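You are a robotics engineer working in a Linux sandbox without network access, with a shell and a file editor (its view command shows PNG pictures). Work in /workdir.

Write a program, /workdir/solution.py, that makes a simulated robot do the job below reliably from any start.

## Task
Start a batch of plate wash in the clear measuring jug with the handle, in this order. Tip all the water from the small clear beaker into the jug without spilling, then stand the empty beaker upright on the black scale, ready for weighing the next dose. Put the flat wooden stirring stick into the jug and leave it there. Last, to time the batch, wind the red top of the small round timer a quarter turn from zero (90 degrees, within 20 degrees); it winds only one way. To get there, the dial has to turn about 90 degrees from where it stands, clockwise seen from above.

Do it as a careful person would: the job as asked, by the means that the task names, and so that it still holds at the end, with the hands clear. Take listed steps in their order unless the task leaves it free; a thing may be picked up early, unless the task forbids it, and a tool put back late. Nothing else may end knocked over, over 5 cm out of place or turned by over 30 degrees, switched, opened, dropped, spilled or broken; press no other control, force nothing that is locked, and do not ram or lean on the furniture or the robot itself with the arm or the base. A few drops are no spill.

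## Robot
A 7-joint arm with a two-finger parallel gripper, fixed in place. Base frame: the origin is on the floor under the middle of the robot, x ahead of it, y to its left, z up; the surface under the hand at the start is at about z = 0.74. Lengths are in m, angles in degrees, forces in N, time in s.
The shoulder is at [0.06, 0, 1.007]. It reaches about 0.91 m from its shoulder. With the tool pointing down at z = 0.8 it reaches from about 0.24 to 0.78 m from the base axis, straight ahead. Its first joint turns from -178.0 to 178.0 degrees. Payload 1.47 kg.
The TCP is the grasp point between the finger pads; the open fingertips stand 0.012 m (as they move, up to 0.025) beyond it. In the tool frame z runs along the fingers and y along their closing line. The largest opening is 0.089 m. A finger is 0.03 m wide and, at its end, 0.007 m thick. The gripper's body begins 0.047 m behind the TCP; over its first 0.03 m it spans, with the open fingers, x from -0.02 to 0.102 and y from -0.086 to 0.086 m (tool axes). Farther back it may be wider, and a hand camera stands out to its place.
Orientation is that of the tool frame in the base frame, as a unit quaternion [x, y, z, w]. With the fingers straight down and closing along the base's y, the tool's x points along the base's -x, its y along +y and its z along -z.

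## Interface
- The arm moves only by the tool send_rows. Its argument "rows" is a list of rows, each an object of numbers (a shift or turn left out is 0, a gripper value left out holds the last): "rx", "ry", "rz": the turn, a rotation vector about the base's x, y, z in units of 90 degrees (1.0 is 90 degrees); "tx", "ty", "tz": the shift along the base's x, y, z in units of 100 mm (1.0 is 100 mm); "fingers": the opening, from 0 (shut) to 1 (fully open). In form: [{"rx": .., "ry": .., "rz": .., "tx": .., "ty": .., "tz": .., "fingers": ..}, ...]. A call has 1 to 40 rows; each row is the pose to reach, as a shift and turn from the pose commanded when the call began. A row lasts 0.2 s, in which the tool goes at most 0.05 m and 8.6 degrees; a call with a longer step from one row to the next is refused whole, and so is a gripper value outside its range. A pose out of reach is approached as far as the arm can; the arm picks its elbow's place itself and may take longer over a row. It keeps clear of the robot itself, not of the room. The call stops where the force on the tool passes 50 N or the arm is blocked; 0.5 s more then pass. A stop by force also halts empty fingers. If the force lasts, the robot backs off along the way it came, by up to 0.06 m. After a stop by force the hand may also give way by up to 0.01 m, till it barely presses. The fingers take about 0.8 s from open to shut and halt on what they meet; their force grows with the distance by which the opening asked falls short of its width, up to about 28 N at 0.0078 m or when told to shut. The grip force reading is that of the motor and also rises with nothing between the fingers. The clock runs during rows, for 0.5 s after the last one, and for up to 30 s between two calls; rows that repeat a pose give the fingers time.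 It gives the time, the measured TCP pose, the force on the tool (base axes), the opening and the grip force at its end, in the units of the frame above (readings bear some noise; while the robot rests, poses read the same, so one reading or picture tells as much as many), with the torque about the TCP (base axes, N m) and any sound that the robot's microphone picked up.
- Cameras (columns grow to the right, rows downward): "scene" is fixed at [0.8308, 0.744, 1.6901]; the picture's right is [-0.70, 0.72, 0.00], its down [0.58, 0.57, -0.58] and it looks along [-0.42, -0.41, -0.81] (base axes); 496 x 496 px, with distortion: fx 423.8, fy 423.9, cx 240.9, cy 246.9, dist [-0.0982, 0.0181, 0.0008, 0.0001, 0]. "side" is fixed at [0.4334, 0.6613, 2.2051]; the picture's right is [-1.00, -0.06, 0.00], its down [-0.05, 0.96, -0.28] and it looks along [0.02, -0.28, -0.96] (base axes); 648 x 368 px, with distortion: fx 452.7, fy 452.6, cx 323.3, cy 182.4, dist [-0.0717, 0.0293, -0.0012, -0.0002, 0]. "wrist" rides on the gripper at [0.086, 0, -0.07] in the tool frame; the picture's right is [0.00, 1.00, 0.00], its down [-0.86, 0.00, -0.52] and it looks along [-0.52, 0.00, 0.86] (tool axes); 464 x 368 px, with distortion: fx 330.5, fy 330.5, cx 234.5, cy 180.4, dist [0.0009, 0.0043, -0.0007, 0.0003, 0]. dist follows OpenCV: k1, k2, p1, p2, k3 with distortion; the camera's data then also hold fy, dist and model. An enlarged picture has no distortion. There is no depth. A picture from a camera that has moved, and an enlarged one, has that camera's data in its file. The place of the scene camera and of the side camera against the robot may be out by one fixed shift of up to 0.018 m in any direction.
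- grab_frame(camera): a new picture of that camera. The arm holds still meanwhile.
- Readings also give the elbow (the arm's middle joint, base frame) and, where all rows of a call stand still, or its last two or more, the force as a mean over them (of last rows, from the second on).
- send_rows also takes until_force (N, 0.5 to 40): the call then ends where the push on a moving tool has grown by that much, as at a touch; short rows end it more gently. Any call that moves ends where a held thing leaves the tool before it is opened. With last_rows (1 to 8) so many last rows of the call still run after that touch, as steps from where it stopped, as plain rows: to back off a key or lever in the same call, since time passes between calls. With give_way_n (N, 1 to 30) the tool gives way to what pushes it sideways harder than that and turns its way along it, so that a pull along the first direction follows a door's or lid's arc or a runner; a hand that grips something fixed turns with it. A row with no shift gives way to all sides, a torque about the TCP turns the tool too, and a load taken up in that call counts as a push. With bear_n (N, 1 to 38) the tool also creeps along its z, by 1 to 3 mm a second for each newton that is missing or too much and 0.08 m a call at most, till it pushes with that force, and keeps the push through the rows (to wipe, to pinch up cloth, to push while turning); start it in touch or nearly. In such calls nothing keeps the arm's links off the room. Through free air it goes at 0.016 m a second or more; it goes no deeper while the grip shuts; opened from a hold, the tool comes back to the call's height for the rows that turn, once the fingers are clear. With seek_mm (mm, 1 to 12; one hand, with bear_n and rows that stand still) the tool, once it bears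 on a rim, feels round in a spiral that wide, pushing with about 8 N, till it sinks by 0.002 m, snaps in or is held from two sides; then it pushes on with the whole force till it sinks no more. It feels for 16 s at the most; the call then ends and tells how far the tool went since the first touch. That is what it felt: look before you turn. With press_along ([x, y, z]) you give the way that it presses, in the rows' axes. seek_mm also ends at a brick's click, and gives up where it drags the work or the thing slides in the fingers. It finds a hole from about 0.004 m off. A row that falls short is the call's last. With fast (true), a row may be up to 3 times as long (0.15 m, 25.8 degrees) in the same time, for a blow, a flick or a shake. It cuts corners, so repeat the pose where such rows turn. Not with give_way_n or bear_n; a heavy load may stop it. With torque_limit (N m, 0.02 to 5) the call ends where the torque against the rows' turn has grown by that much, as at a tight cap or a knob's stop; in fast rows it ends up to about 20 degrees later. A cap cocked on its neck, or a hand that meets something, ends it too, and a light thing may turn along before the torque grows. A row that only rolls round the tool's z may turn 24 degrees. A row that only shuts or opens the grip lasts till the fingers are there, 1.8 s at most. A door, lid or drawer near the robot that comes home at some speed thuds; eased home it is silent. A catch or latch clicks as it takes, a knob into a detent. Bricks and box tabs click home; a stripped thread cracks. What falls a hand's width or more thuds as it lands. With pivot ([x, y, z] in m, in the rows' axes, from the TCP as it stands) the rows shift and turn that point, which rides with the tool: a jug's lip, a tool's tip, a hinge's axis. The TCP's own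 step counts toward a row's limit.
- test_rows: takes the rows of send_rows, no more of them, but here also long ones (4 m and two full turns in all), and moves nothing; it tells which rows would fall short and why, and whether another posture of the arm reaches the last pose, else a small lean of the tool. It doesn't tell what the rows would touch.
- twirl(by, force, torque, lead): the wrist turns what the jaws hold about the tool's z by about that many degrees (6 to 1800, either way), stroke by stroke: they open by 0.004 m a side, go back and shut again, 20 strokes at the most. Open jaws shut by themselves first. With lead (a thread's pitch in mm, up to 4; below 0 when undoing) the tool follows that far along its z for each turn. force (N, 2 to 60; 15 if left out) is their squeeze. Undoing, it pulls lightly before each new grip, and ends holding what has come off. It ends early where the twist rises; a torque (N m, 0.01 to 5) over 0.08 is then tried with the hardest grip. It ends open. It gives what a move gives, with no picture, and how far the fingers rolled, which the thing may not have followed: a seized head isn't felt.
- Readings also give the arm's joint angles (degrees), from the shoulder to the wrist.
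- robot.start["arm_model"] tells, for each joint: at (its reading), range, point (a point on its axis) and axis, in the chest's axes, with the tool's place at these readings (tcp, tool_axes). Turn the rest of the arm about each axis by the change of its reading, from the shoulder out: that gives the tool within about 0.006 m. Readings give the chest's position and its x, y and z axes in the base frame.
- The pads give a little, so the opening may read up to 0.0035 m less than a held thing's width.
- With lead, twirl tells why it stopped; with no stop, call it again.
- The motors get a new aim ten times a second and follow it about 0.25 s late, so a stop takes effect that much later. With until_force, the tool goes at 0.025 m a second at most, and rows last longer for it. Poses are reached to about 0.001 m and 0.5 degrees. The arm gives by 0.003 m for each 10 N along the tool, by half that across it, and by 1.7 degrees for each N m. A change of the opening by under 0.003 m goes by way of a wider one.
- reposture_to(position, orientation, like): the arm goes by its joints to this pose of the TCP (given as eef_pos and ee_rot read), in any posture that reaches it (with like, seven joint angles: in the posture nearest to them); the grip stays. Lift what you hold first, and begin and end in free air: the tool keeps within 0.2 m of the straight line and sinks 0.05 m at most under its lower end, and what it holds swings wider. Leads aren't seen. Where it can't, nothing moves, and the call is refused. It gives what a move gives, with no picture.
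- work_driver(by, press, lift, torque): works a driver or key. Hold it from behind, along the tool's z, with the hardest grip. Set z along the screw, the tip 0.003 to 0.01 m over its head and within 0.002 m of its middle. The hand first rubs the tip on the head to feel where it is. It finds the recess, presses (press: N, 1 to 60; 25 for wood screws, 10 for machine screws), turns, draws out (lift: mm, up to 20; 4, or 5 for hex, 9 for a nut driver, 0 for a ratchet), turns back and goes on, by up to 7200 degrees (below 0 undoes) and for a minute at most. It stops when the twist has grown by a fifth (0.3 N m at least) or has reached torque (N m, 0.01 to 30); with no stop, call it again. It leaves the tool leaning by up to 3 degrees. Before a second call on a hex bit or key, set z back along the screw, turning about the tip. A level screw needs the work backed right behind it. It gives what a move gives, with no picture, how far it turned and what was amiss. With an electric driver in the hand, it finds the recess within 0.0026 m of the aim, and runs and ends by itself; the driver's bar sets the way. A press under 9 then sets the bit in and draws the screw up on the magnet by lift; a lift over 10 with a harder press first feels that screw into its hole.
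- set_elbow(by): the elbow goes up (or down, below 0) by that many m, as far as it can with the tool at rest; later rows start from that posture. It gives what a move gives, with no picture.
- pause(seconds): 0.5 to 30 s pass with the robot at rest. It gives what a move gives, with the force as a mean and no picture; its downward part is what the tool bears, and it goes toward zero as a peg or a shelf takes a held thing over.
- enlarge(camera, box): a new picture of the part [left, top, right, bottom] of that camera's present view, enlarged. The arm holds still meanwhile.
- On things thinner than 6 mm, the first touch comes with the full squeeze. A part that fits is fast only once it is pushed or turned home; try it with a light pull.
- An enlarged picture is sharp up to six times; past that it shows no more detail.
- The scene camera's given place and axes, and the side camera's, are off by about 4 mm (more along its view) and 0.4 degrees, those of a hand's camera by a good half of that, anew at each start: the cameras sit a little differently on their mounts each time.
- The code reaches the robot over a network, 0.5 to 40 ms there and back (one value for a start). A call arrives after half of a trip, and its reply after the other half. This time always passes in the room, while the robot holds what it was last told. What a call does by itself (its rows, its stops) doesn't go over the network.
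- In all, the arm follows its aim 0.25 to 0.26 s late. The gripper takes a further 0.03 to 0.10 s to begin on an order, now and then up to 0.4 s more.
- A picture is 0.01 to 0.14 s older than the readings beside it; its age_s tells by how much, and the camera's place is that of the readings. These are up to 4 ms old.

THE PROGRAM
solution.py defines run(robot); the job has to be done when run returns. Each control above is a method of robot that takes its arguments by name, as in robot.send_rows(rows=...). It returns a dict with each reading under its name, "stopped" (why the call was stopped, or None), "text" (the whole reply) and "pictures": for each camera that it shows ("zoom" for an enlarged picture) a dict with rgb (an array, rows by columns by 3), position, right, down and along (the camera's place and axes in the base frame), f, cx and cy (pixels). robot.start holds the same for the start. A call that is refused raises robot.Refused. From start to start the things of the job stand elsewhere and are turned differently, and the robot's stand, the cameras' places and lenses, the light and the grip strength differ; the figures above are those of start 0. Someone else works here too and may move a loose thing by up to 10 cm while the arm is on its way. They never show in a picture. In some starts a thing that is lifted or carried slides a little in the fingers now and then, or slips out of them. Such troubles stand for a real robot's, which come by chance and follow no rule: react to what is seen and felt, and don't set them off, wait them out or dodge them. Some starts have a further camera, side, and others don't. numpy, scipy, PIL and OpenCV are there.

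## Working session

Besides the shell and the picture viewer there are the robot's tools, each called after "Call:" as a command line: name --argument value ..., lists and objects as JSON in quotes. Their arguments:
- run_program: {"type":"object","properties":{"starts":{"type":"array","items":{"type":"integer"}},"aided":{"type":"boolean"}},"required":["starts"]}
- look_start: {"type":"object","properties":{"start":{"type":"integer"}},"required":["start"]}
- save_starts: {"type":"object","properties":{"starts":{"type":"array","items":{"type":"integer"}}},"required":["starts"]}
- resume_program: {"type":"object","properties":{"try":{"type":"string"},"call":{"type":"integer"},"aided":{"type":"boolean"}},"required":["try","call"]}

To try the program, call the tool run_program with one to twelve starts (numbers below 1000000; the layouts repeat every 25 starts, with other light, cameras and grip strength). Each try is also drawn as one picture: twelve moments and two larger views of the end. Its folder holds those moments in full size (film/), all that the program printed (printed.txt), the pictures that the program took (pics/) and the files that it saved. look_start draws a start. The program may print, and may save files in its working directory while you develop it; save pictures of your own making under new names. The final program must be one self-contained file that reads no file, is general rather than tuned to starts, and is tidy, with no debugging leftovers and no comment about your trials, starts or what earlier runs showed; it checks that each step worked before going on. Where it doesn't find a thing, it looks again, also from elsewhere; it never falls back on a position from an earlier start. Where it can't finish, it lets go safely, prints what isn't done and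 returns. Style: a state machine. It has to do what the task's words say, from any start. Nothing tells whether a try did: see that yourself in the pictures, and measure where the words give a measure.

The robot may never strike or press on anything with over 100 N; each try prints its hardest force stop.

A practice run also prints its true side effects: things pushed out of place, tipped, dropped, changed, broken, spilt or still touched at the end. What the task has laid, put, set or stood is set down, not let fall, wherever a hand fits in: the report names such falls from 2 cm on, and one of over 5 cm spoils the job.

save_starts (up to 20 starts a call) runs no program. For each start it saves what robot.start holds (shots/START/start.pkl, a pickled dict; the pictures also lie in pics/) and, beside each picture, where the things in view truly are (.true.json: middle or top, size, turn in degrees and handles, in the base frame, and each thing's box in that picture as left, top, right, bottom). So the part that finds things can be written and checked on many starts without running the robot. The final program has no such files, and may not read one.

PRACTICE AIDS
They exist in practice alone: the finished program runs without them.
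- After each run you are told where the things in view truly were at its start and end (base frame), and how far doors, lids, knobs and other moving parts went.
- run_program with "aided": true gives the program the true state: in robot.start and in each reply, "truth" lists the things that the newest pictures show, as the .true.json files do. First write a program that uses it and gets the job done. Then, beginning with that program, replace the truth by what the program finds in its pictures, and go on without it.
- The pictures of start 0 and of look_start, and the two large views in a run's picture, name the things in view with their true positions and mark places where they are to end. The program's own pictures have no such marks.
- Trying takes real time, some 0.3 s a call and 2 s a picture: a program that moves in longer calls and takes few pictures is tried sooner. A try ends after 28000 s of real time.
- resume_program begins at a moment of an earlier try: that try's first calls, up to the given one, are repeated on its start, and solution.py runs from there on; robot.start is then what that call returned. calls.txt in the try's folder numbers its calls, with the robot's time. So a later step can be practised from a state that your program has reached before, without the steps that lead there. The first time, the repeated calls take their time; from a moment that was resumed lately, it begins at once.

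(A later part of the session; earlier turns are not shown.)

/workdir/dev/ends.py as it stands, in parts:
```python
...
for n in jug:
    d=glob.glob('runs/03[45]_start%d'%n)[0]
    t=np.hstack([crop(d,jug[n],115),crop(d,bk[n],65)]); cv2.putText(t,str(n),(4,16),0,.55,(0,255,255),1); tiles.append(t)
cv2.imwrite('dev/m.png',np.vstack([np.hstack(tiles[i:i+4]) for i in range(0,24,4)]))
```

View /workdir/dev/m.png

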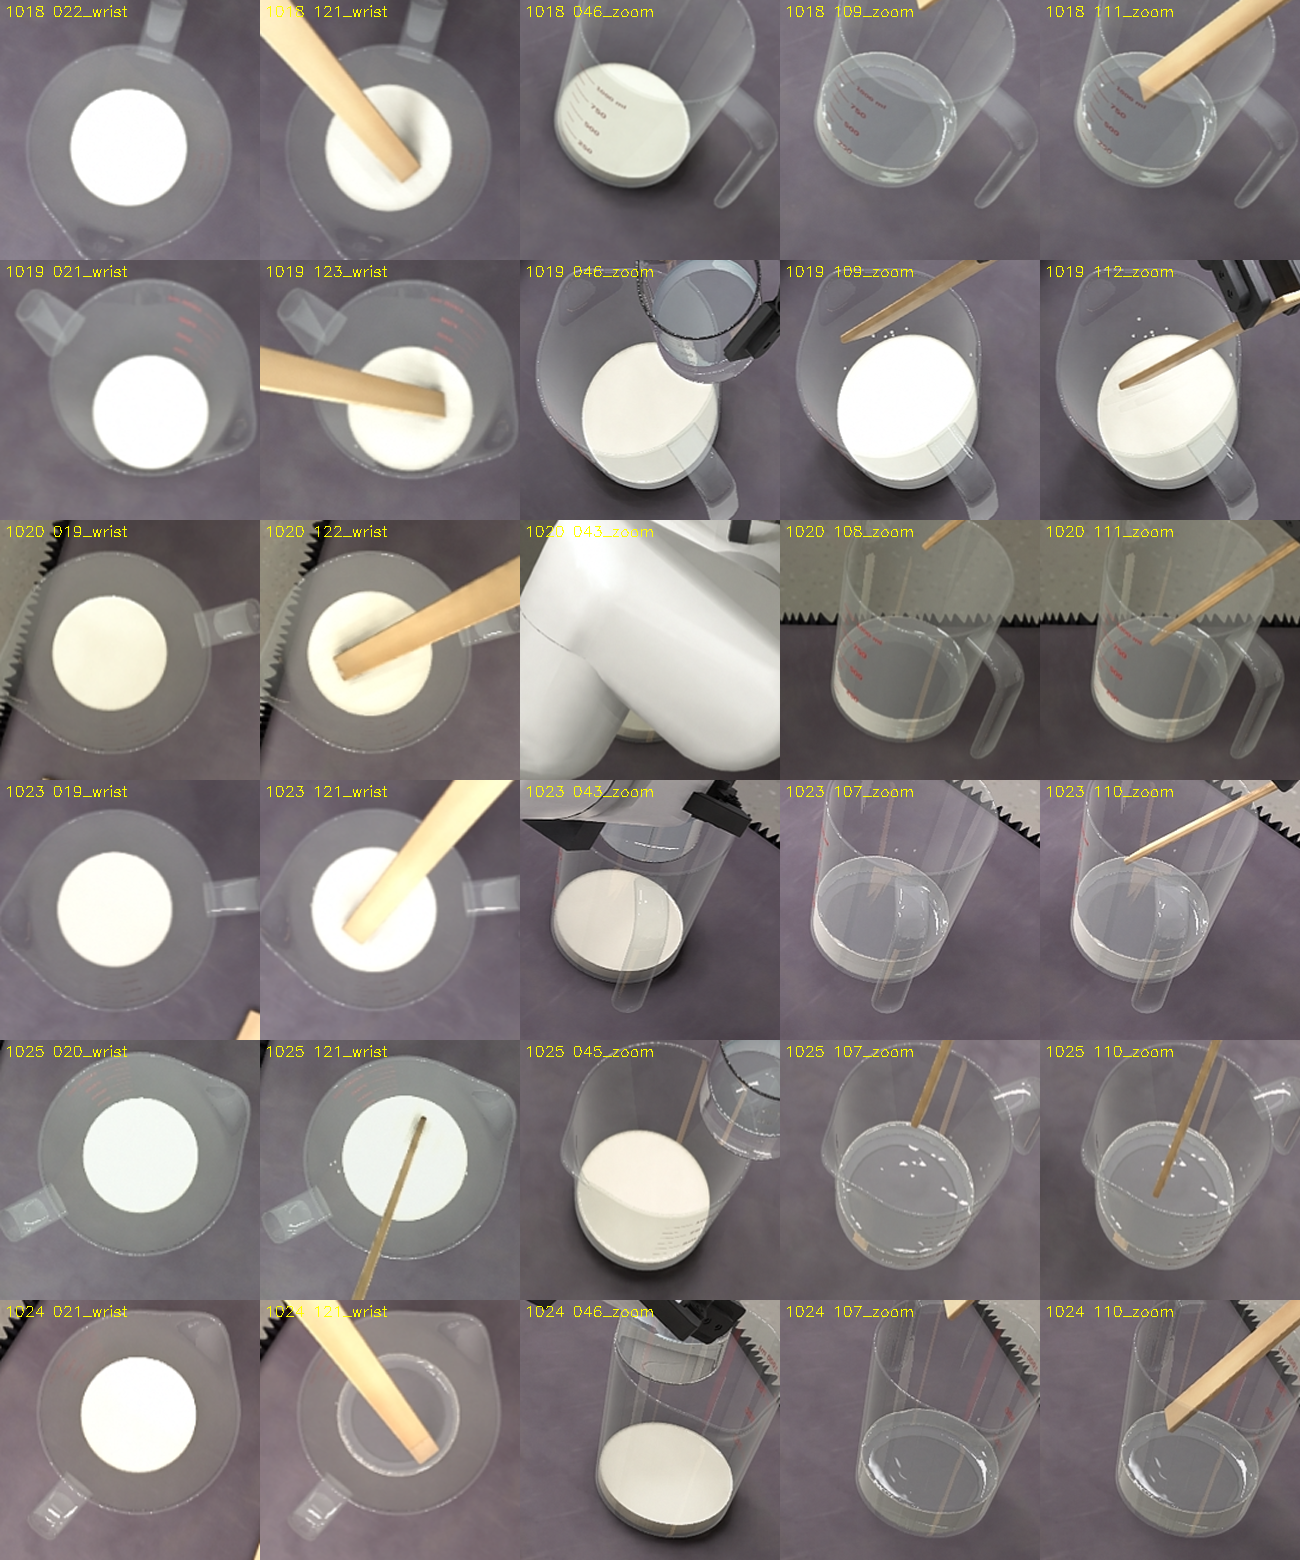

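```bash
cd /workdir && rm -rf __pycache__ && cat src/10_arm.py && sed -n '1,/def wind/p' src/20_plan.py; md5sum solution.py
```

```text
# ---------------------------------------------------------------- the arm and what it must avoid

HAND_CAMERA = shift([0.086, 0, -0.0704]) @ turn(Y, -31.13) @ turn(Z, 90.0)


def finger_reach(opening):
    """How far the fingertips stand beyond the TCP; they swing forward as they close."""
    return np.sqrt(0.055 ** 2 - (0.0355 - (FULL_OPENING - opening) / 2) ** 2) - 0.030


def hand_balls(opening):
    """The hand as balls (x, y, z, radius) in the tool frame; the fingertips come first."""
    tip, half = finger_reach(opening), opening / 2
    finger = [(x, half + 0.007, tip - back, 0.009)
              for back in (0.008, 0.024) for x in (-0.008, 0.008)]
    finger += [(0, half + 0.012, tip - 0.044, 0.016), (0, half + 0.031, 1.4 * tip - 0.083, 0.017),
               (0, 0.033, -0.068, 0.025), (0, 0.024, -0.100, 0.033), (0, 0.012, -0.135, 0.042)]
    balls = [(x, side * y, z, r) for x, y, z, r in finger for side in (-1, 1)]
    balls += [(0, 0, -0.068, 0.025), (-0.042, 0, -0.100, 0.027), (0.093, 0, -0.082, 0.023),
              (0.060, 0, -0.108, 0.014), (0, 0, -0.175, 0.055)]
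    return np.array(balls)


def beaker_balls():
    """The beaker's wall as balls, in a frame at the middle of its rim."""
    angle, depth = combinations(np.arange(0, 360, 45), np.linspace(0.006, BEAKER_HEIGHT - 0.006, 4))
    centres = heading(angle) * (BEAKER_RADIUS - 0.007) - depth[:, None] * Z
    return np.column_stack([centres, np.full(len(centres), 0.009)])


def stick_balls():
    along = np.linspace(-1, 1, 9) * (STICK_LENGTH / 2 - 0.008)
    return np.column_stack([along[:, None] * X, np.full(len(along), STICK_WIDTH / 2)])


def moved_balls(pose, balls):
    centres = apply(pose, balls[:, :3])
    return np.concatenate([centres, np.broadcast_to(balls[:, 3:], centres.shape[:-1] + (1,))], -1)


POSTS = {                                   # each thing as upright posts: x, y, radius, height
    "beaker": [(0, 0, BEAKER_RADIUS + 0.003, BEAKER_HEIGHT)],
    "jug": [(0, 0, JUG_RADIUS + 0.001, JUG_HEIGHT), (-0.05, 0, 0.026, JUG_HEIGHT),
            (0.078, 0, 0.021, JUG_HEIGHT - 0.012)],
    "scale": [(0.02, 0, 0.1, SCALE_HEIGHT), (-0.06, 0, 0.1, SCALE_HEIGHT)],
    "stick": [(x, 0, 0.02, STICK_THICKNESS) for x in np.linspace(-0.11, 0.11, 6)],
    "leaning stick": [(0.06, 0, 0.025, 0.185), (0.09, 0, 0.025, 0.22)],
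    "timer": [(0, 0, TIMER_RADIUS + 0.001, TIMER_HEIGHT)],
}


def posts_of(things, without=()):
    posts = [(*apply(thing.pose, np.array([[x, y, 0]]))[0, :2], radius, thing.foot[2] + height)
             for name, thing in things.items() if name not in without
             for x, y, radius, height in POSTS[name]]
    return np.array(posts).reshape(-1, 4)


def gaps(balls, posts):
    """Gap between each ball and the nearest post, up to 0.05."""
    flat = balls.reshape(-1, 4).astype(np.float32)
    result = np.full(len(flat), 0.05, np.float32)
    bottom = flat[:, 2] - flat[:, 3]
    for x, y, radius, top in posts:
        low = np.flatnonzero(bottom < top + 0.05)
        ball = flat[low]
        beside, above = np.hypot(ball[:, 0] - x, ball[:, 1] - y) - radius, ball[:, 2] - top
        gap = np.where((beside > 0) & (above > 0), np.hypot(beside, above), np.maximum(beside, above))
        result[low] = np.minimum(result[low], gap - ball[:, 3])
    return result.reshape(balls.shape[:-1])


class Kinematics:
    """Foretells the arm's postures: like the robot, it moves the joints as little as it can."""

    def __init__(self, start):
        model = start["arm_model"]
        chest = shift(start["chest position"])
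        chest[:3, :3] = np.transpose(start["chest axes"])
        axes = np.array(model["axis"]) @ chest[:3, :3].T
        self.axes = axes / norm(axes)[:, None]
        self.points = apply(chest, np.array(model["point"]))
        self.zero = np.array(model["at"])
        self.low, self.high = np.transpose(model["range"])
        self.tool = shift(model["tcp"])
        self.tool[:3, :3] = Rotation.from_matrix(np.transpose(model["tool_axes"])).as_matrix()
        self.tool = chest @ self.tool
        self.cross = np.cross(np.eye(3), self.axes[:, None])

    def forward(self, joints):
        """The tool's pose, and a point on each joint's axis with that axis."""
        angles = np.radians(joints - self.zero)[..., None, None]
        turns = np.eye(3) + np.sin(angles) * self.cross + (1 - np.cos(angles)) * (self.cross @ self.cross)
        rotation, points, axes = turns[..., 0, :, :], [], []
        point = np.broadcast_to(self.points[0], joints.shape[:-1] + (3,))
        links = np.diff(np.vstack([self.points, place(self.tool)]), axis=0)
        for i in range(7):
            if i:
                rotation = rotation @ turns[..., i, :, :]
            points.append(point)
            axes.append(rotation @ self.axes[i])
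            point = point + rotation @ links[i]
        pose = shift(point)
        pose[..., :3, :3] = rotation @ self.tool[:3, :3]
        return pose, np.stack(points, -2), np.stack(axes, -2)

    def solve(self, joints, goal, rounds, free=np.ones(7)):
        """Joints near the given ones that reach the goal, and the miss before the last round."""
        for _ in range(rounds):
            pose, points, axes = self.forward(joints)
            twist = np.cross(pose[..., :3, :3], goal[..., :3, :3], axis=-2).sum(-1) / 2
            error = np.concatenate([place(goal) - place(pose), twist], -1)
            rates = np.concatenate([np.cross(axes, place(pose)[..., None, :] - points), axes], -1)
            rates = rates * free[:, None]
            square = np.swapaxes(rates, -1, -2) @ rates + 1e-5 * np.eye(6)
            step = np.degrees(rates @ np.linalg.solve(square, error[..., None]))[..., 0]
            joints = joints + step / np.maximum(np.abs(step).max(-1, keepdims=True) / 25, 1)
        facing = np.sum(pose[..., :3, :3] * goal[..., :3, :3], (-1, -2)) > 2
        return joints, np.where(facing, norm(error[..., :3]) + 0.1 * norm(error[..., 3:]), 1.0)

    def postures(self, goals):
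        """Elbow-up postures that reach the goals, each with the index of its goal."""
        seeds = np.array([(-swing / 2, 10, swing, 100, roll, bend, 0.0) for swing in (0, -45, 45)
                          for roll, bend in ((0, 60), (0, -40), (90, 60), (-90, 60))])
        index, seed = (a.astype(int) for a in combinations(range(len(goals)), range(len(seeds))))
        joints, goals = seeds[seed], goals[index]
        joints[:, 0] += bearing(place(goals))
        seen = inverse(self.forward(joints)[0]) @ goals
        joints[:, 6] = np.degrees(np.arctan2(seen[:, 1, 0] - seen[:, 0, 1], seen[:, 0, 0] + seen[:, 1, 1]))
        joints, miss = self.solve(joints, goals, 20, free=np.array([1.0, 1, 0, 1, 1, 1, 1]))
        joints = wrap(joints)
        good = np.flatnonzero((miss < 1e-4) & np.isfinite(self.strain(joints)))
        keys = np.column_stack([index[good], np.round(joints[good] / 5)])
        good = good[np.unique(keys, axis=0, return_index=True)[1]]
        return joints[good], index[good]

    def track(self, joints, path):
        """The postures along each path, from the given start."""
        joints = np.broadcast_to(joints, path.shape[:-3] + (7,))
        trail, worst = [joints], 0.0
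        for step in range(path.shape[-3]):
            joints, miss = self.solve(joints, path[..., step, :, :], 3)
            trail.append(joints)
            worst = np.maximum(worst, miss)
        return np.stack(trail, -2), worst

    def strain(self, joints):
        """Cost of coming near a joint's stop, a straight or folded elbow or a lowered shoulder."""
        margin = np.minimum(joints - self.low, self.high - joints).min(-1)
        return (excess(margin, 30, 5) + excess(joints[..., 3], 60, 33) + excess(joints[..., 3], 140, 165)
                + excess(np.abs(joints[..., 1]), 70, 110))

    def arm_balls(self, joints):
        """The arm from the elbow to the wrist as balls; the three round the wrist come last."""
        pose, points, _ = self.forward(joints)
        elbow, wrist = points[..., 3, :], points[..., 5, :]
        centres = [elbow + share * (wrist - elbow) for share in (0, 0.25, 0.5, 0.75, 1)]
        centres += [place(pose) - back * pose[..., :3, 2] for back in (0.225, 0.275)]
        radii = np.array([0.08, 0.08, 0.07, 0.07, 0.07, 0.048, 0.048])
        centres = np.stack(centres, -2)
        return np.concatenate([centres, np.broadcast_to(radii[:, None], centres.shape[:-1] + (1,))], -1)

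    def arm_cost(self, trail, posts):
        balls = self.arm_balls(trail)
        gap = np.minimum(gaps(balls, np.vstack([posts, MAST])), balls[..., 2] - balls[..., 3] - TABLE)
        gap = np.minimum(gap.min((-1, -2)), gaps(balls[..., -3:, :], [COLUMN]).min((-1, -2)))
        return self.strain(trail).max(-1) + excess(gap, 0.045, 0.008)

    def rate(self, joints, path, posts):
        """What it costs the arm to follow each path, and the posture in which it ends."""
        trail, miss = self.track(joints, path)
        jump = np.abs(np.diff(trail, axis=-2)).max((-1, -2))
        cost = excess(miss, 0.001, 0.002) + excess(jump, 10, 28) + self.arm_cost(trail[..., 1:, :], posts)
        return cost, trail[..., -1, :]


def hand_cost(path, opening, posts):
    """Cost of the hand passing near the posts or the table."""
    balls = moved_balls(path, hand_balls(opening))
    gap = gaps(balls, np.vstack([posts, MAST, COLUMN])).min((-1, -2))
    gap = np.minimum(gap, (balls[..., 8:, 2] - balls[..., 8:, 3]).min((-1, -2)) - TABLE)
    return excess(gap, 0.025, 0.005)


# ---------------------------------------------------------------- planning

CARRY_HEIGHT = TABLE + JUG_HEIGHT + 0.035   # of the beaker's foot
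CLEAR_HEIGHT = TABLE + 0.26                 # of the empty hand
BEAKER_GRIP_DEPTH = 0.026                   # below the rim
DRY_TILT, FULL_TILT = 40, 112               # no water runs out yet; all of it has
TILTS = np.arange(0, FULL_TILT + 1, 8)
STICK_OPENING = 0.05
STICK_STUB = 0.030                          # from the grip to the stick's near end
STICK_LEAN = 30
STICK_ROCK = 16
STICK_LIFT = JUG_HEIGHT + 0.04


@dataclass
class Plan:
    """One way of doing a step: the posture it begins in, its poses and its cost."""
    cost: float
    joints: np.ndarray
    poses: dict


def best_of(cost, joints, **poses):
    if not np.isfinite(cost).any():
        return None
    i = np.argmin(cost)
    return Plan(cost[i], joints[i], {name: value[i] for name, value in poses.items()})


def cheapest(cost, count, groups=None):
    """Indices of the lowest finite costs, at most count in each group."""
    order = np.argsort(cost)
    order = order[np.isfinite(cost[order])]
    if groups is None:
        return order[:count]
    kept = [order[groups[order] == group][:count] for group in np.unique(groups)]
    return np.concatenate(kept) if kept else order


def raised(pose, height):
    """The pose lifted to a height, and drawn in as far as a stretched arm needs that."""
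    here = place(pose)
    inward = 0.4 * np.maximum(norm((here - SHOULDER)[..., :2]) - 0.62, 0)
    return shift((height - here[..., 2:]) * Z - inward[..., None] * heading(bearing(here))) @ pose


def backed(pose, back, up):
    return shift(up * Z) @ pose @ shift(-back * Z)


def rocked(grasp, azimuth, angle):
    """A hand on the table, rocked over its fingertips' edge so that it points towards an azimuth."""
    edge = place(grasp @ shift(finger_reach(STICK_WIDTH) * Z)) - PAD_HALF_WIDTH * heading(azimuth)
    return shift(edge) @ turn(heading(azimuth + 90), -angle) @ shift(-edge) @ grasp


def beaker_grip(pitch):
    """The tool's pose in an upright frame at the middle of the beaker's rim."""
    return shift([-0.007, 0, -BEAKER_GRIP_DEPTH]) @ pointing(0 * pitch, pitch)


def pour_path(grip, side, facing, jug):
    """Poses that tip the beaker about its lip, as low over the jug as the hand allows.

    The beaker tips towards `side` of its own frame, which is the azimuth `facing` in the room;
    the lip stays a little short of the jug's middle, and on the near side of a far jug.
    """
    lip = shift(-BEAKER_RADIUS * X) @ turn(Z, -side)
    tipped = turn(Y, TILTS) @ lip[:, None]
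    balls = np.concatenate([moved_balls(tipped @ grip[:, None], hand_balls(2 * BEAKER_RADIUS)),
                            moved_balls(tipped, beaker_balls())], -2)
    inward = np.clip(0.3 * (norm((jug.foot - SHOULDER)[:2]) - 0.8), 0, 0.024) * heading(bearing(jug.foot))
    frame = shift(jug.foot + JUG_HEIGHT * Z - inward) @ turn(Z, facing) @ shift(-0.012 * X)
    height = np.full(tipped.shape[:2], 0.02)
    for x, y, radius, top in posts_of({"jug": jug}):
        post = apply(inverse(frame), np.array([[x, y, top]]))[:, None]
        beside = np.maximum(norm((balls[..., :3] - post)[..., :2]) - radius, 0)
        reach = balls[..., 3] + 0.016
        rise = post[..., 2] + np.sqrt(np.maximum(reach ** 2 - beside ** 2, 0)) - balls[..., 2]
        height = np.maximum(height, np.where(beside < reach, rise, 0).max(-1))
    height[:, 0] = np.maximum(height[:, 0], CARRY_HEIGHT + BEAKER_HEIGHT - TABLE - JUG_HEIGHT)
    for _ in range(3):
        height[:, 1:] = np.maximum(height[:, 1:], height[:, :-1] - 0.012)
        height[:, :-1] = np.maximum(height[:, :-1], height[:, 1:] - 0.012)
    return frame[:, None] @ shift(height[..., None] * Z) @ tipped @ grip[:, None], height


class Planner:
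    """Rates many ways of doing each step and picks the one with the most room to spare."""

    def __init__(self, kinematics, things):
        self.kinematics, self.things = kinematics, things

    def posts(self, *without):
        return posts_of(self.things, without)

    def onward(self, joints, path, cost, posts, count, groups=None):
        """Adds the arm's cost to the most promising paths; the others are given up."""
        chosen = cheapest(cost, count, groups)
        total, end = np.full(len(cost), np.inf), np.array(np.broadcast_to(joints, (len(cost), 7)))
        if len(chosen):
            total[chosen], end[chosen] = self.kinematics.rate(end[chosen], path[chosen], posts)
        return total + cost, end

    def entries(self, path, cost, posts):
        """Postures from which to follow each path: costs, first and last postures, path indices."""
        usable = np.flatnonzero(np.isfinite(cost))
        if not len(usable):
            return np.zeros(0), np.zeros((0, 7)), np.zeros((0, 7)), usable
        joints, index = self.kinematics.postures(path[usable, 0])
        index = usable[index]
        habit = 0.15 * np.abs(joints[:, 2]) / 45 + 0.3 * (joints[:, 4] / 135) ** 2 + 0.5 * (joints[:, 5] < 0)
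        cost, end = self.onward(joints, path[index], cost[index] + habit, posts, 3000)
        return cost, joints, end, index

    def view(self, target, distance, joints, avoid=None):
        """A posture in which the hand camera looks at a point from as far overhead as it can."""
        middle = bearing(target)
        azimuth, pitch = combinations(middle + np.arange(-60, 61, 20), [62, 52, 42, 32, 22])
        camera = shift(target) @ pointing(azimuth, pitch + 28) @ shift(-distance * Z)
        pose = camera @ turn(Y, 28.0) @ shift(-place(HAND_CAMERA))
        cost = hand_cost(pose[:, None], FULL_OPENING, self.posts())
        cost += (62 - pitch) / 30 + np.abs(azimuth - middle) / 200
        if avoid is not None:
            cost += 3.0 * (norm(turn_between(avoid, pose)) < 35)
        cost, entry, _, index = self.entries(pose[:, None], cost, self.posts())
        return best_of(cost + np.abs(entry - joints).max(-1) / 400, entry, pose=pose[index])

    def take_beaker(self, full):
        """A grip on the beaker from which it can also be poured, if full, and stood on the scale."""
        beaker = self.things["beaker"]
        azimuth, pitch = combinations(bearing(beaker.foot) + np.arange(-120, 121, 15), [20, 30, 40, 50])
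        grip = beaker_grip(pitch)
        grasp = shift(beaker.foot + BEAKER_HEIGHT * Z) @ turn(Z, azimuth) @ grip
        near = backed(grasp, 0.04, 0.04)
        hover = raised(near, CLEAR_HEIGHT)
        lifted = shift((CARRY_HEIGHT - beaker.foot[2]) * Z) @ grasp
        path = chain(hover[:, None], line(hover, near, 5), line(near, grasp, 2), line(grasp, lifted, 6))
        posts = self.posts("beaker")
        cost = hand_cost(path, FULL_OPENING, posts) + np.abs(pitch - 35) / 50
        cost, entry, joints, index = self.entries(path, cost, posts)
        spout = wrap(beaker.yaw + 180 - azimuth[index])
        kept = cheapest(cost, 1, index * 2 + (entry[:, 5] > 0))
        kept = kept[cheapest((cost + 0.3 * (np.abs(spout) > 75))[kept], 7, pitch[index[kept]])]
        cost, joints, start = cost[kept], joints[kept], lifted[index[kept]]
        if full and len(kept):
            pour_cost, joints, pour, which = self.pours(joints, start, grip[index[kept]], spout[kept], 100)
            cost = cost[which] + pour_cost
            best = cheapest(cost, 2, which)
            best = best[cheapest(cost[best], 24)]
            kept, cost, joints, start = kept[which[best]], cost[best], joints[best], pour[best, 0]
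        if not len(kept):
            return None
        stand_cost, _, which = self.stands(joints, start, grip[index[kept]])
        held = index[kept[which]]
        return best_of(cost[which] + stand_cost, entry[kept[which]],
                       hover=hover[held], near=near[held], grasp=grasp[held])

    def pours(self, joints, start, grip, spout, count):
        """Ways to carry the beaker to the jug, tip it and right it, for each of several holds."""
        jug, posts = self.things["jug"], self.posts("beaker", "jug")
        which, offset, side = combinations(range(len(start)), np.arange(-120, 121, 15),
                                           [-90, -75, -60, -40, -20, 0, 20, 40, 60, 75, 90])
        which = which.astype(int)
        facing = bearing(jug.foot) + offset + side
        pour, height = pour_path(grip[which], side, facing, jug)
        wrist = place(pour) - 0.247 * pour[..., :3, 2]
        cost = (excess(norm(wrist - SHOULDER).max(-1), 0.62, 0.73) / 2
                + excess(wrist[..., 2].min(-1), TABLE + 0.25, TABLE + 0.1) / 2
                + excess(np.abs(side), 40, 95) + 8 * height[:, TILTS >= 56].mean(-1)
                + 0.6 * np.minimum(np.abs(wrap(side - spout[which])) / 45, 1))
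        chosen = cheapest(cost, count, which)
        which, pour, cost = which[chosen], pour[chosen], cost[chosen]
        path = chain(sweep(start[which], pour[:, 0], 16), pour[:, 1:], pour[:, -3::-2])
        cost = cost + hand_cost(path[:, ::2], 2 * BEAKER_RADIUS, posts)
        cost, end = self.onward(joints[which], path, cost, self.posts("beaker"), len(cost))
        return cost, end, pour, which

    def stands(self, joints, start, grip):
        """Ways to carry the beaker to the middle of the scale's pan and leave it there."""
        foot = self.things["scale"].foot + SCALE_HEIGHT * Z
        which, offset = combinations(range(len(start)), np.arange(-100, 101, 12.5))
        which, posts = which.astype(int), self.posts("beaker")
        down = shift(foot + BEAKER_HEIGHT * Z) @ turn(Z, bearing(foot) + offset) @ grip[which]
        low, away = shift(0.05 * Z) @ down, backed(down, 0.05, 0.03)
        above, clear = raised(down, place(down)[:, 2:] + CARRY_HEIGHT - foot[2]), raised(away, CLEAR_HEIGHT)
        path = chain(sweep(start[which], above, 16), line(above, low, 4), line(low, down, 2),
                     line(down, away, 2), line(away, clear, 4))
        cost = hand_cost(path[:, 15:], FULL_OPENING, posts) + np.abs(offset) / 400
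        rim = path[:, 15:21] @ inverse(grip[which])[:, None]
        cost += excess(gaps(moved_balls(rim, beaker_balls()), self.posts("beaker", "scale")).min((-1, -2)),
                       0.02, 0.0)
        cost, _ = self.onward(joints[which], path, cost, posts, len(cost))
        return cost, dict(above=above, low=low, down=down), which

    def pour(self, joints, start, grip, spout):
        """How to pour the held beaker, such that the scale can be reached afterwards."""
        cost, end, pour, _ = self.pours(joints[None], start[None], grip[None], np.array([spout]), 200)
        best = cheapest(cost, 12)
        if not len(best):
            return None
        stand_cost, _, which = self.stands(end[best], pour[best, 0], np.tile(grip, (len(best), 1, 1)))
        row = best[which]
        return best_of(cost[row] + np.minimum(stand_cost, 20), end[row], pour=pour[row])

    def stand(self, joints, start, grip):
        cost, poses, _ = self.stands(joints[None], start[None], grip[None])
        return best_of(cost, np.tile(joints, (len(cost), 1)), **poses)

    def take_stick(self):
        """A grip across the stick near one end, with which it can also be leant in the jug.

        Only the fingertips get hold of a stick that lies flat, so the hand then rocks back over
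        their edge: the table turns the stick deeper in between the pads.
        """
        stick, posts = self.things["stick"], self.posts("stick")
        posts = posts[posts[:, 3] > stick.foot[2] + 0.001]
        end, flip, style = combinations([0, 180], [0, 180], range(5))
        pitch, rock = np.array([(90, STICK_ROCK), (90, 0), (75, 0), (60, 0), (45, 0)], float)[style.astype(int)].T
        corner = np.column_stack([PAD_HALF_WIDTH * (pitch < 90), 0 * pitch,
                                  np.full(len(pitch), -finger_reach(STICK_WIDTH))])
        hold = shift((STICK_LENGTH / 2 - STICK_STUB) * X)
        grasp = stick.pose @ turn(Z, end) @ hold @ pointing(flip, pitch) @ shift(corner)
        seated = rocked(grasp, stick.yaw + end, rock)
        grip = inverse(stick.pose @ turn(Z, end)) @ seated
        near, lifted = backed(grasp, 0.02, 0.04), shift(STICK_LIFT * Z) @ seated
        hover = raised(near, CLEAR_HEIGHT)
        path = chain(hover[:, None], line(hover, near, 6), line(near, grasp, 2), line(grasp, seated, 3),
                     line(seated, lifted, 6))
        cost = hand_cost(path, STICK_OPENING, posts) + (90 - pitch) / 30 + 2.0 * (rock == 0)
        cost, entry, joints, index = self.entries(path, cost, posts)
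        kept = cheapest(cost, 2, index)
        kept = kept[cheapest(cost[kept], 14)]
        if not len(kept):
            return None
        lean_cost, _, which = self.leans(joints[kept], lifted[index[kept]], grip[index[kept]], 60)
        held = index[kept[which]]
        return best_of(cost[kept[which]] + lean_cost, entry[kept[which]], hover=hover[held], near=near[held],
                       grasp=grasp[held], end=end[held], rock=rock[held])

    def leans(self, joints, start, grip, count):
        """Ways to lower the stick, its -x end first, into the jug till it nearly rests on the rim."""
        jug, posts = self.things["jug"], self.posts("stick")
        which, azimuth, roll = combinations(range(len(start)), bearing(jug.foot) + np.arange(0, 360, 20),
                                            np.arange(0, 360, 30))
        which = which.astype(int)
        hang = turn(Y, STICK_LEAN - 90.0) @ turn(X, roll) @ shift(STICK_LENGTH / 2 * X) @ grip[which]
        above, inside, down = (shift(jug.foot) @ turn(Z, azimuth) @ shift(tip) @ hang for tip in
                               ([-0.015, 0, JUG_HEIGHT + 0.04], [-0.02, 0, 0.07], [-0.03, 0, 0.005]))
        wrist = place(above) - 0.247 * above[:, :3, 2]
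        cost = (excess(norm(wrist - SHOULDER), 0.62, 0.73) / 2 + excess(wrist[:, 2], TABLE + 0.3, TABLE + 0.15)
                + norm(turn_between(start[which], above)) / 200 + 0.5 * np.abs(np.sin(np.radians(roll)))
                + 0.3 * (np.abs(wrap(azimuth - jug.yaw - 180)) < 35))
        chosen = cheapest(cost, count, which)
        cost, which, roll, azimuth, above, inside, down = (
            value[chosen] for value in (cost, which, roll, azimuth, above, inside, down))
        away = backed(down, 0.05, 0.01)
        carry = sweep(start[which], above, 18)
        tip = place(carry @ inverse(grip[which])[:, None] @ shift(-STICK_LENGTH / 2 * X))
        carry[..., 2, 3] += np.maximum(np.minimum(tip[:, :1, 2], tip[:, -1:, 2]) - tip[..., 2], 0)
        path = chain(carry, line(above, inside, 4), line(inside, down, 3), line(down, away, 2),
                     line(away, raised(away, TABLE + 0.32), 3))
        stick = moved_balls(carry @ inverse(grip[which])[:, None], stick_balls())
        cost += excess(gaps(stick, np.vstack([posts, COLUMN, MAST])).min((-1, -2)), 0.03, 0.01)
        cost += hand_cost(path, STICK_OPENING, posts)
        cost, _ = self.onward(joints[which], path, cost, posts, len(cost))
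        return cost, dict(carry=carry, inside=inside, down=down, azimuth=azimuth, roll=roll), which

    def lean(self, joints, start, grip):
        cost, poses, _ = self.leans(joints[None], start[None], grip[None], 200)
        return best_of(cost, np.tile(joints, (len(cost), 1)), **poses)

    def wind(self, angle):
abb2f053f73f889447cd487dc95bebdf  solution.py
```

Call:
run_program --starts '[1036,2317,4442,5678,7105,9031,12345,20454,33383,47210,65539,98724]'

```text
start 1036: the program ran to its end; ended at 266 s after 121 calls; force stops 0; side effects: none; picture: runs/036_start1036/film.png
truly, at the start (base frame, m): lab beaker middle [0.384, 0.107, 0.787], turned 165.0 degrees; measuring jug middle [0.637, 0.412, 0.812], turned 12.0 degrees; bench scale pan top [0.628, 0.0, 0.758], turned -90.0 degrees; stirring stick middle [0.395, 0.334, 0.742], turned -69.0 degrees; dial middle [0.406, -0.063, 0.788], turned to 0.0 degrees (shut 0.0, open 355.0)
truly, at the end (base frame, m): lab beaker middle [0.628, 0.001, 0.805], turned -134.0 degrees; measuring jug middle [0.637, 0.412, 0.812], turned 12.0 degrees; bench scale pan top [0.628, 0.0, 0.758], turned -90.0 degrees; stirring stick middle [0.63, 0.435, 0.849], turned -106.0 degrees; dial middle [0.407, -0.063, 0.788], turned to 90.7 degrees (shut 0.0, open 355.0); timer middle [0.407, -0.063, 0.757], turned 135.0 degrees; bench scale tare button middle [0.524, -0.055, 0.759], slid to -0.0 (shut 0.0, open 0.002); bench scale middle [0.61, 0.0, 0.749], turned -90.0 degrees
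truly, parts that move: dial turns from 0 (shut) to 355 (open) degrees: 0 at the start, 0 to 91.3 on the way, 90.7 at the end; plate cleaner flip lid turns from 0 (shut) to 140 (open) degrees: 125 at the start, 125 to 125 on the way, 125 at the end; bench scale tare button slides from 0 (shut) to 2 (open) mm: -0 at the start, -0 to -0 on the way, -0 at the end
The job is done.

start 2317: the program ran to its end; ended at 290 s after 132 calls; force stops 0; side effects: none; picture: runs/036_start2317/film.png
truly, at the start (base frame, m): lab beaker middle [0.58, 0.3, 0.787], turned 59.0 degrees; measuring jug middle [0.496, 0.697, 0.812], turned 172.0 degrees; bench scale pan top [0.746, 0.463, 0.758], turned -45.0 degrees; stirring stick middle [0.236, 0.393, 0.742], turned 117.0 degrees; dial middle [0.827, 0.287, 0.788], turned to 0.0 degrees (shut 0.0, open 355.0)
truly, at the end (base frame, m): lab beaker middle [0.745, 0.462, 0.805], turned 139.0 degrees; measuring jug middle [0.496, 0.697, 0.812], turned 172.0 degrees; bench scale pan top [0.746, 0.463, 0.758], turned -45.0 degrees; stirring stick middle [0.498, 0.719, 0.848], turned 116.0 degrees; dial middle [0.829, 0.288, 0.788], turned to 90.1 degrees (shut 0.0, open 355.0); bench scale tare button middle [0.711, 0.351, 0.759], slid to -0.0 (shut 0.0, open 0.002); timer middle [0.829, 0.288, 0.757], turned 31.0 degrees; bench scale middle [0.733, 0.451, 0.749], turned -45.0 degrees; plate cleaner bottle middle [1.065, 0.43, 0.858], turned -30.0 degrees
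truly, parts that move: dial turns from 0 (shut) to 355 (open) degrees: 0 at the start, 0 to 91.1 on the way, 90.1 at the end; bench scale tare button slides from 0 (shut) to 2 (open) mm: -0 at the start, -0 to -0 on the way, -0 at the end
take_stick: the stick has moved
The job is done.

start 4442: the program ran to its end; ended at 254 s after 117 calls; force stops 0; side effects: none; picture: runs/036_start4442/film.png
truly, at the start (base frame, m): lab beaker middle [0.58, 0.3, 0.787], turned 59.0 degrees; measuring jug middle [0.496, 0.697, 0.812], turned 172.0 degrees; bench scale pan top [0.746, 0.463, 0.758], turned -45.0 degrees; stirring stick middle [0.236, 0.393, 0.742], turned 117.0 degrees; dial middle [0.827, 0.287, 0.788], turned to 0.0 degrees (shut 0.0, open 355.0)
truly, at the end (base frame, m): lab beaker middle [0.746, 0.46, 0.805], turned 137.0 degrees; measuring jug middle [0.495, 0.697, 0.812], turned 171.0 degrees; bench scale pan top [0.746, 0.463, 0.758], turned -45.0 degrees; stirring stick middle [0.497, 0.72, 0.848], turned 114.0 degrees; dial middle [0.829, 0.288, 0.788], turned to 90.4 degrees (shut 0.0, open 355.0); bench scale tare button middle [0.711, 0.351, 0.759], slid to -0.0 (shut 0.0, open 0.002); timer middle [0.829, 0.288, 0.757], turned 30.0 degrees; bench scale middle [0.733, 0.451, 0.749], turned -45.0 degrees; plate cleaner cap middle [1.065, 0.43, 0.971], turned -30.0 degrees; plate cleaner flip lid middle [1.08, 0.455, 0.994], turned to 125.0 degrees (shut 0.0, open 140.0); plate cleaner bottle middle [1.065, 0.43, 0.858], turned -30.0 degrees
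truly, parts that move: dial turns from 0 (shut) to 355 (open) degrees: 0 at the start, 0 to 91.2 on the way, 90.4 at the end; bench scale tare button slides from 0 (shut) to 2 (open) mm: -0 at the start, -0 to -0 on the way, -0 at the end; plate cleaner flip lid turns from 0 (shut) to 140 (open) degrees: 125 at the start, 125 to 125 on the way, 125 at the end
The job is done.

start 5678: the program ran to its end; ended at 252 s after 114 calls; force stops 0; side effects: none; picture: runs/036_start5678/film.png
truly, at the start (base frame, m): lab beaker middle [0.824, 0.142, 0.787], turned 121.0 degrees; measuring jug middle [0.69, 0.325, 0.812], turned 15.0 degrees; bench scale pan top [0.844, -0.05, 0.758], turned -90.0 degrees; stirring stick middle [0.407, 0.068, 0.742], turned -116.0 degrees; dial middle [0.654, 0.083, 0.788], turned to 0.0 degrees (shut 0.0, open 355.0)
truly, at the end (base frame, m): lab beaker middle [0.847, -0.049, 0.805], turned 136.0 degrees; measuring jug middle [0.69, 0.325, 0.812], turned 15.0 degrees; bench scale pan top [0.844, -0.05, 0.758], turned -90.0 degrees; stirring stick middle [0.684, 0.347, 0.848], turned -110.0 degrees; dial middle [0.657, 0.083, 0.788], turned to 87.1 degrees (shut 0.0, open 355.0); timer middle [0.657, 0.083, 0.757], turned -142.0 degrees; bench scale tare button middle [0.74, -0.105, 0.759], slid to -0.0 (shut 0.0, open 0.002); bench scale middle [0.826, -0.05, 0.749], turned -90.0 degrees
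truly, parts that move: dial turns from 0 (shut) to 355 (open) degrees: 0 at the start, 0 to 87.9 on the way, 87.1 at the end; bench scale tare button slides from 0 (shut) to 2 (open) mm: -0 at the start, -0 to -0 on the way, -0 at the end; plate cleaner flip lid turns from 0 (shut) to 140 (open) degrees: 125 at the start, 125 to 125 on the way, 125 at the end
The job is done.

start 7105: the program ran to its end; ended at 258 s after 118 calls; force stops 0; side effects: none; picture: runs/036_start7105/film.png
truly, at the start (base frame, m): lab beaker middle [0.43, 0.008, 0.787], turned 98.0 degrees; measuring jug middle [0.603, 0.232, 0.812], turned -73.0 degrees; bench scale pan top [0.62, 0.0, 0.758], turned -90.0 degrees; stirring stick middle [0.408, 0.298, 0.742], turned 63.0 degrees; dial middle [0.373, -0.243, 0.788], turned to 0.0 degrees (shut 0.0, open 355.0)
truly, at the end (base frame, m): lab beaker middle [0.623, 0.002, 0.805], turned 161.0 degrees; measuring jug middle [0.603, 0.232, 0.812], turned -73.0 degrees; bench scale pan top [0.62, 0.0, 0.758], turned -90.0 degrees; stirring stick middle [0.609, 0.272, 0.849], turned 65.0 degrees; dial middle [0.374, -0.243, 0.788], turned to 90.9 degrees (shut 0.0, open 355.0); timer middle [0.374, -0.243, 0.757], turned -49.0 degrees; bench scale tare button middle [0.516, -0.055, 0.759], slid to -0.0 (shut 0.0, open 0.002); bench scale middle [0.602, 0.0, 0.749], turned -90.0 degrees
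truly, parts that move: dial turns from 0 (shut) to 355 (open) degrees: 0 at the start, 0 to 91.7 on the way, 90.9 at the end; plate cleaner flip lid turns from 0 (shut) to 140 (open) degrees: 125 at the start, 125 to 125 on the way, 125 at the end; bench scale tare button slides from 0 (shut) to 2 (open) mm: -0 at the start, -0 to -0 on the way, -0 at the end
The job is done.

start 9031: the program ran to its end; ended at 257 s after 117 calls; force stops 0; side effects: none; picture: runs/036_start9031/film.png
truly, at the start (base frame, m): lab beaker middle [0.496, 0.231, 0.787], turned -165.0 degrees; measuring jug middle [0.728, 0.471, 0.812], turned 105.0 degrees; bench scale pan top [0.818, 0.123, 0.758], turned -90.0 degrees; stirring stick middle [0.498, 0.427, 0.742], turned 124.0 degrees; dial middle [0.645, -0.143, 0.788], turned to 0.0 degrees (shut 0.0, open 355.0)
truly, at the end (base frame, m): lab beaker middle [0.819, 0.124, 0.805], turned -106.0 degrees; measuring jug middle [0.728, 0.471, 0.812], turned 105.0 degrees; bench scale pan top [0.818, 0.123, 0.758], turned -90.0 degrees; stirring stick middle [0.756, 0.47, 0.849], turned 32.0 degrees; dial middle [0.647, -0.144, 0.788], turned to 91.7 degrees (shut 0.0, open 355.0); timer middle [0.647, -0.144, 0.757], turned -76.0 degrees; bench scale tare button middle [0.714, 0.068, 0.759], slid to -0.0 (shut 0.0, open 0.002); plate cleaner cap middle [1.02, -0.127, 0.971], turned -75.0 degrees; bench scale middle [0.8, 0.123, 0.749], turned -90.0 degrees; plate cleaner flip lid middle [1.049, -0.12, 0.994], turned to 125.0 degrees (shut 0.0, open 140.0); plate cleaner bottle middle [1.02, -0.127, 0.858], turned -75.0 degrees
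truly, parts that move: dial turns from 0 (shut) to 355 (open) degrees: 0 at the start, 0 to 92.3 on the way, 91.7 at the end; bench scale tare button slides from 0 (shut) to 2 (open) mm: -0 at the start, -0 to -0 on the way, -0 at the end; plate cleaner flip lid turns from 0 (shut) to 140 (open) degrees: 125 at the start, 125 to 125 on the way, 125 at the end
The job is done.

start 12345: the program ran to its end; ended at 255 s after 114 calls; force stops 0; side effects: none; picture: runs/036_start12345/film.png
truly, at the start (base frame, m): lab beaker middle [0.587, 0.161, 0.787], turned -71.0 degrees; measuring jug middle [0.401, 0.619, 0.812], turned -13.0 degrees; bench scale pan top [0.678, 0.408, 0.758], turned -45.0 degrees; stirring stick middle [0.359, 0.453, 0.742], turned 132.0 degrees; dial middle [0.364, 0.165, 0.788], turned to 0.0 degrees (shut 0.0, open 355.0)
truly, at the end (base frame, m): lab beaker middle [0.678, 0.413, 0.805], turned -111.0 degrees; measuring jug middle [0.401, 0.619, 0.812], turned -13.0 degrees; bench scale pan top [0.678, 0.408, 0.758], turned -45.0 degrees; stirring stick middle [0.413, 0.632, 0.848], turned -160.0 degrees; dial middle [0.365, 0.165, 0.788], turned to 89.0 degrees (shut 0.0, open 355.0); timer middle [0.365, 0.165, 0.757], turned 9.0 degrees; bench scale tare button middle [0.643, 0.296, 0.759], slid to -0.0 (shut 0.0, open 0.002)
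truly, parts that move: dial turns from 0 (shut) to 355 (open) degrees: 0 at the start, 0 to 89.7 on the way, 89 at the end; bench scale tare button slides from 0 (shut) to 2 (open) mm: -0 at the start, -0 to -0 on the way, -0 at the end; plate cleaner flip lid turns from 0 (shut) to 140 (open) degrees: 125 at the start, 125 to 125 on the way, 125 at the end
The job is done.

start 20454: the program ran to its end; ended at 259 s after 114 calls; force stops 0; side effects: none; picture: runs/036_start20454/film.png
truly, at the start (base frame, m): lab beaker middle [0.522, 0.105, 0.787], turned -166.0 degrees; measuring jug middle [0.575, 0.281, 0.812], turned 143.0 degrees; bench scale pan top [0.678, -0.05, 0.758], turned -90.0 degrees; stirring stick middle [0.415, -0.005, 0.742], turned -73.0 degrees; dial middle [0.446, -0.28, 0.788], turned to 0.0 degrees (shut 0.0, open 355.0)
truly, at the end (base frame, m): lab beaker middle [0.681, -0.049, 0.805], turned 142.0 degrees; measuring jug middle [0.575, 0.281, 0.812], turned 143.0 degrees; bench scale pan top [0.678, -0.05, 0.758], turned -90.0 degrees; stirring stick middle [0.614, 0.275, 0.849], turned 9.0 degrees; dial middle [0.448, -0.281, 0.788], turned to 88.0 degrees (shut 0.0, open 355.0); timer middle [0.448, -0.281, 0.757], turned -58.0 degrees; bench scale tare button middle [0.574, -0.105, 0.759], slid to -0.0 (shut 0.0, open 0.002); bench scale middle [0.66, -0.05, 0.749], turned -90.0 degrees; plate cleaner cap middle [0.88, -0.3, 0.971], turned -75.0 degrees
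truly, parts that move: dial turns from 0 (shut) to 355 (open) degrees: 0 at the start, 0 to 89.1 on the way, 88 at the end; plate cleaner flip lid turns from 0 (shut) to 140 (open) degrees: 125 at the start, 125 to 125 on the way, 125 at the end; bench scale tare button slides from 0 (shut) to 2 (open) mm: -0 at the start, -0 to -0 on the way, -0 at the end
The job is done.

start 33383: the program ran to its end; ended at 318 s after 134 calls; force stops 0; side effects: none; picture: runs/036_start33383/film.png
truly, at the start (base frame, m): lab beaker middle [0.585, 0.045, 0.787], turned -120.0 degrees; measuring jug middle [0.914, 0.202, 0.812], turned 152.0 degrees; bench scale pan top [0.768, -0.109, 0.758], turned -90.0 degrees; stirring stick middle [0.41, 0.31, 0.742], turned -46.0 degrees; dial middle [0.649, -0.33, 0.788], turned to 0.0 degrees (shut 0.0, open 355.0)
truly, at the end (base frame, m): lab beaker middle [0.765, -0.111, 0.805], turned -49.0 degrees; measuring jug middle [0.914, 0.202, 0.812], turned 152.0 degrees; bench scale pan top [0.768, -0.109, 0.758], turned -90.0 degrees; stirring stick middle [0.923, 0.226, 0.859], turned -51.0 degrees; dial middle [0.651, -0.33, 0.788], turned to 90.8 degrees (shut 0.0, open 355.0); timer middle [0.651, -0.33, 0.757], turned -12.0 degrees; bench scale tare button middle [0.664, -0.164, 0.759], slid to -0.0 (shut 0.0, open 0.002); plate cleaner cap middle [0.97, -0.359, 0.971], turned -75.0 degrees; bench scale middle [0.75, -0.109, 0.749], turned -90.0 degrees; plate cleaner flip lid middle [0.999, -0.351, 0.994], turned to 125.0 degrees (shut 0.0, open 140.0); plate cleaner bottle middle [0.97, -0.359, 0.858], turned -75.0 degrees; large printing plate middle [0.856, -0.575, 0.74], turned -90.0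 degrees
truly, parts that move: dial turns from 0 (shut) to 355 (open) degrees: 0 at the start, 0 to 91.7 on the way, 90.8 at the end; bench scale tare button slides from 0 (shut) to 2 (open) mm: -0 at the start, -0 to -0 on the way, -0 at the end; plate cleaner flip lid turns from 0 (shut) to 140 (open) degrees: 125 at the start, 125 to 125 on the way, 125 at the end
take_beaker: the beaker has slid far down in the fingers
The job is done.

start 47210: the program ran to its end; ended at 252 s after 114 calls; force stops 0; side effects: none; picture: runs/036_start47210/film.png
truly, at the start (base frame, m): lab beaker middle [0.147, 0.488, 0.787], turned 89.0 degrees; measuring jug middle [0.281, 0.6, 0.812], turned -133.0 degrees; bench scale pan top [0.554, 0.532, 0.758], turned -45.0 degrees; stirring stick middle [0.2, 0.763, 0.742], turned -133.0 degrees; dial middle [0.311, 0.228, 0.788], turned to 0.0 degrees (shut 0.0, open 355.0)
truly, at the end (base frame, m): lab beaker middle [0.557, 0.532, 0.805], turned 149.0 degrees; measuring jug middle [0.281, 0.6, 0.812], turned -133.0 degrees; bench scale pan top [0.554, 0.532, 0.758], turned -45.0 degrees; stirring stick middle [0.291, 0.638, 0.849], turned 90.0 degrees; dial middle [0.312, 0.228, 0.788], turned to 91.0 degrees (shut 0.0, open 355.0); timer middle [0.312, 0.228, 0.757], turned -135.0 degrees; bench scale tare button middle [0.52, 0.419, 0.759], slid to -0.0 (shut 0.0, open 0.002); bench scale middle [0.542, 0.519, 0.749], turned -45.0 degrees
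truly, parts that move: dial turns from 0 (shut) to 355 (open) degrees: 0 at the start, 0 to 91.7 on the way, 91 at the end; bench scale tare button slides from 0 (shut) to 2 (open) mm: -0 at the start, -0 to -0 on the way, -0 at the end; plate cleaner flip lid turns from 0 (shut) to 140 (open) degrees: 125 at the start, 125 to 125 on the way, 125 at the end
The job is done.

start 65539: the program ran to its end; ended at 256 s after 118 calls; force stops 0; side effects: none; picture: runs/036_start65539/film.png
truly, at the start (base frame, m): lab beaker middle [0.555, -0.122, 0.787], turned -126.0 degrees; measuring jug middle [0.749, 0.125, 0.812], turned -10.0 degrees; bench scale pan top [0.785, -0.05, 0.758], turned -90.0 degrees; stirring stick middle [0.523, 0.409, 0.742], turned 153.0 degrees; dial middle [0.432, -0.157, 0.788], turned to 0.0 degrees (shut 0.0, open 355.0)
truly, at the end (base frame, m): lab beaker middle [0.788, -0.049, 0.805], turned -151.0 degrees; measuring jug middle [0.749, 0.125, 0.812], turned -10.0 degrees; bench scale pan top [0.785, -0.05, 0.758], turned -90.0 degrees; stirring stick middle [0.76, 0.117, 0.849], turned 153.0 degrees; dial middle [0.433, -0.156, 0.788], turned to 90.7 degrees (shut 0.0, open 355.0); timer middle [0.433, -0.156, 0.757], turned -16.0 degrees; bench scale tare button middle [0.681, -0.105, 0.759], slid to -0.0 (shut 0.0, open 0.002); bench scale middle [0.767, -0.05, 0.749], turned -90.0 degrees
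truly, parts that move: dial turns from 0 (shut) to 355 (open) degrees: 0 at the start, 0 to 91.5 on the way, 90.7 at the end; bench scale tare button slides from 0 (shut) to 2 (open) mm: -0 at the start, -0 to -0 on the way, -0 at the end; plate cleaner flip lid turns from 0 (shut) to 140 (open) degrees: 125 at the start, 125 to 125 on the way, 125 at the end
The job is done.

start 98724: the program ran to its end; ended at 257 s after 117 calls; force stops 0; side effects: none; picture: runs/036_start98724/film.png
truly, at the start (base frame, m): lab beaker middle [0.466, 0.073, 0.787], turned -149.0 degrees; measuring jug middle [0.602, 0.359, 0.812], turned 173.0 degrees; bench scale pan top [0.749, -0.05, 0.758], turned -90.0 degrees; stirring stick middle [0.659, 0.214, 0.742], turned -165.0 degrees; dial middle [0.476, -0.08, 0.788], turned to 0.0 degrees (shut 0.0, open 355.0)
truly, at the end (base frame, m): lab beaker middle [0.751, -0.052, 0.805], turned 162.0 degrees; measuring jug middle [0.602, 0.359, 0.812], turned 173.0 degrees; stirring stick middle [0.625, 0.383, 0.848], turned 71.0 degrees; dial middle [0.477, -0.08, 0.788], turned to 89.8 degrees (shut 0.0, open 355.0); timer middle [0.477, -0.08, 0.757], turned -174.0 degrees; bench scale tare button middle [0.645, -0.105, 0.759], slid to -0.0 (shut 0.0, open 0.002); bench scale middle [0.731, -0.05, 0.749], turned -90.0 degrees
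truly, parts that move: dial turns from 0 (shut) to 355 (open) degrees: 0 at the start, 0 to 90.9 on the way, 89.8 at the end; bench scale tare button slides from 0 (shut) to 2 (open) mm: -0 at the start, -0 to -0 on the way, -0 at the end; plate cleaner flip lid turns from 0 (shut) to 140 (open) degrees: 125 at the start, 125 to 125 on the way, 125 at the end
The job is done.
```

```bash
cd /workdir && export OPENBLAS_NUM_THREADS=1 && python - <<'EOF'
import re
s=open('dev/ends.py').read()
s=re.sub(r'jug=\{.*?\}\n',"jug={1036:(.637,.412),2317:(.496,.697),4442:(.495,.697),5678:(.69,.325),7105:(.603,.232),9031:(.728,.471),12345:(.401,.619),20454:(.575,.281),33383:(.914,.202),47210:(.281,.6),65539:(.749,.125),98724:(.602,.359)}\n",s,flags=re.S,count=1)
s=re.sub(r'bk=\{.*?\}\n',"bk={1036:(.628,.001),2317:(.745,.462),4442:(.746,.46),5678:(.847,-.049),7105:(.623,.002),9031:(.819,.124),12345:(.678,.413),20454:(.681,-.049),33383:(.765,-.111),47210:(.557,.532),65539:(.788,-.049),98724:(.751,-.052)}\n",s,flags=re.S,count=1)
s=s.replace('03[45]_start','036_start').replace('range(0,24,4)','range(0,12,4)')
exec(s)
EOF
rm -rf __pycache__; md5sum solution.py runs/036_start98724/solution.py runs/034_start1012/solution.py; cat runs/03[456]_start*/printed.txt | sort | uniq -c
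```

```text
abb2f053f73f889447cd487dc95bebdf  solution.py
abb2f053f73f889447cd487dc95bebdf  runs/036_start98724/solution.py
abb2f053f73f889447cd487dc95bebdf  runs/034_start1012/solution.py
     36 The job is done.
      1 put_stick: the stick is no longer in the fingers
      1 take_beaker: a move ended early (stopped in row 11: the held thing left the tool; the commanded pose is now the measured one)
      2 take_beaker: the beaker has slid far down in the fingers
      1 take_stick: a move ended early (stopped in row 10: the held thing left the tool; the commanded pose is now the measured one)
      1 take_stick: a move ended early (stopped in row 11: the held thing left the tool; the commanded pose is now the measured one)
      1 take_stick: a move ended early (stopped in row 8: the held thing left the tool; the commanded pose is now the measured one)
      2 take_stick: the stick has moved
```

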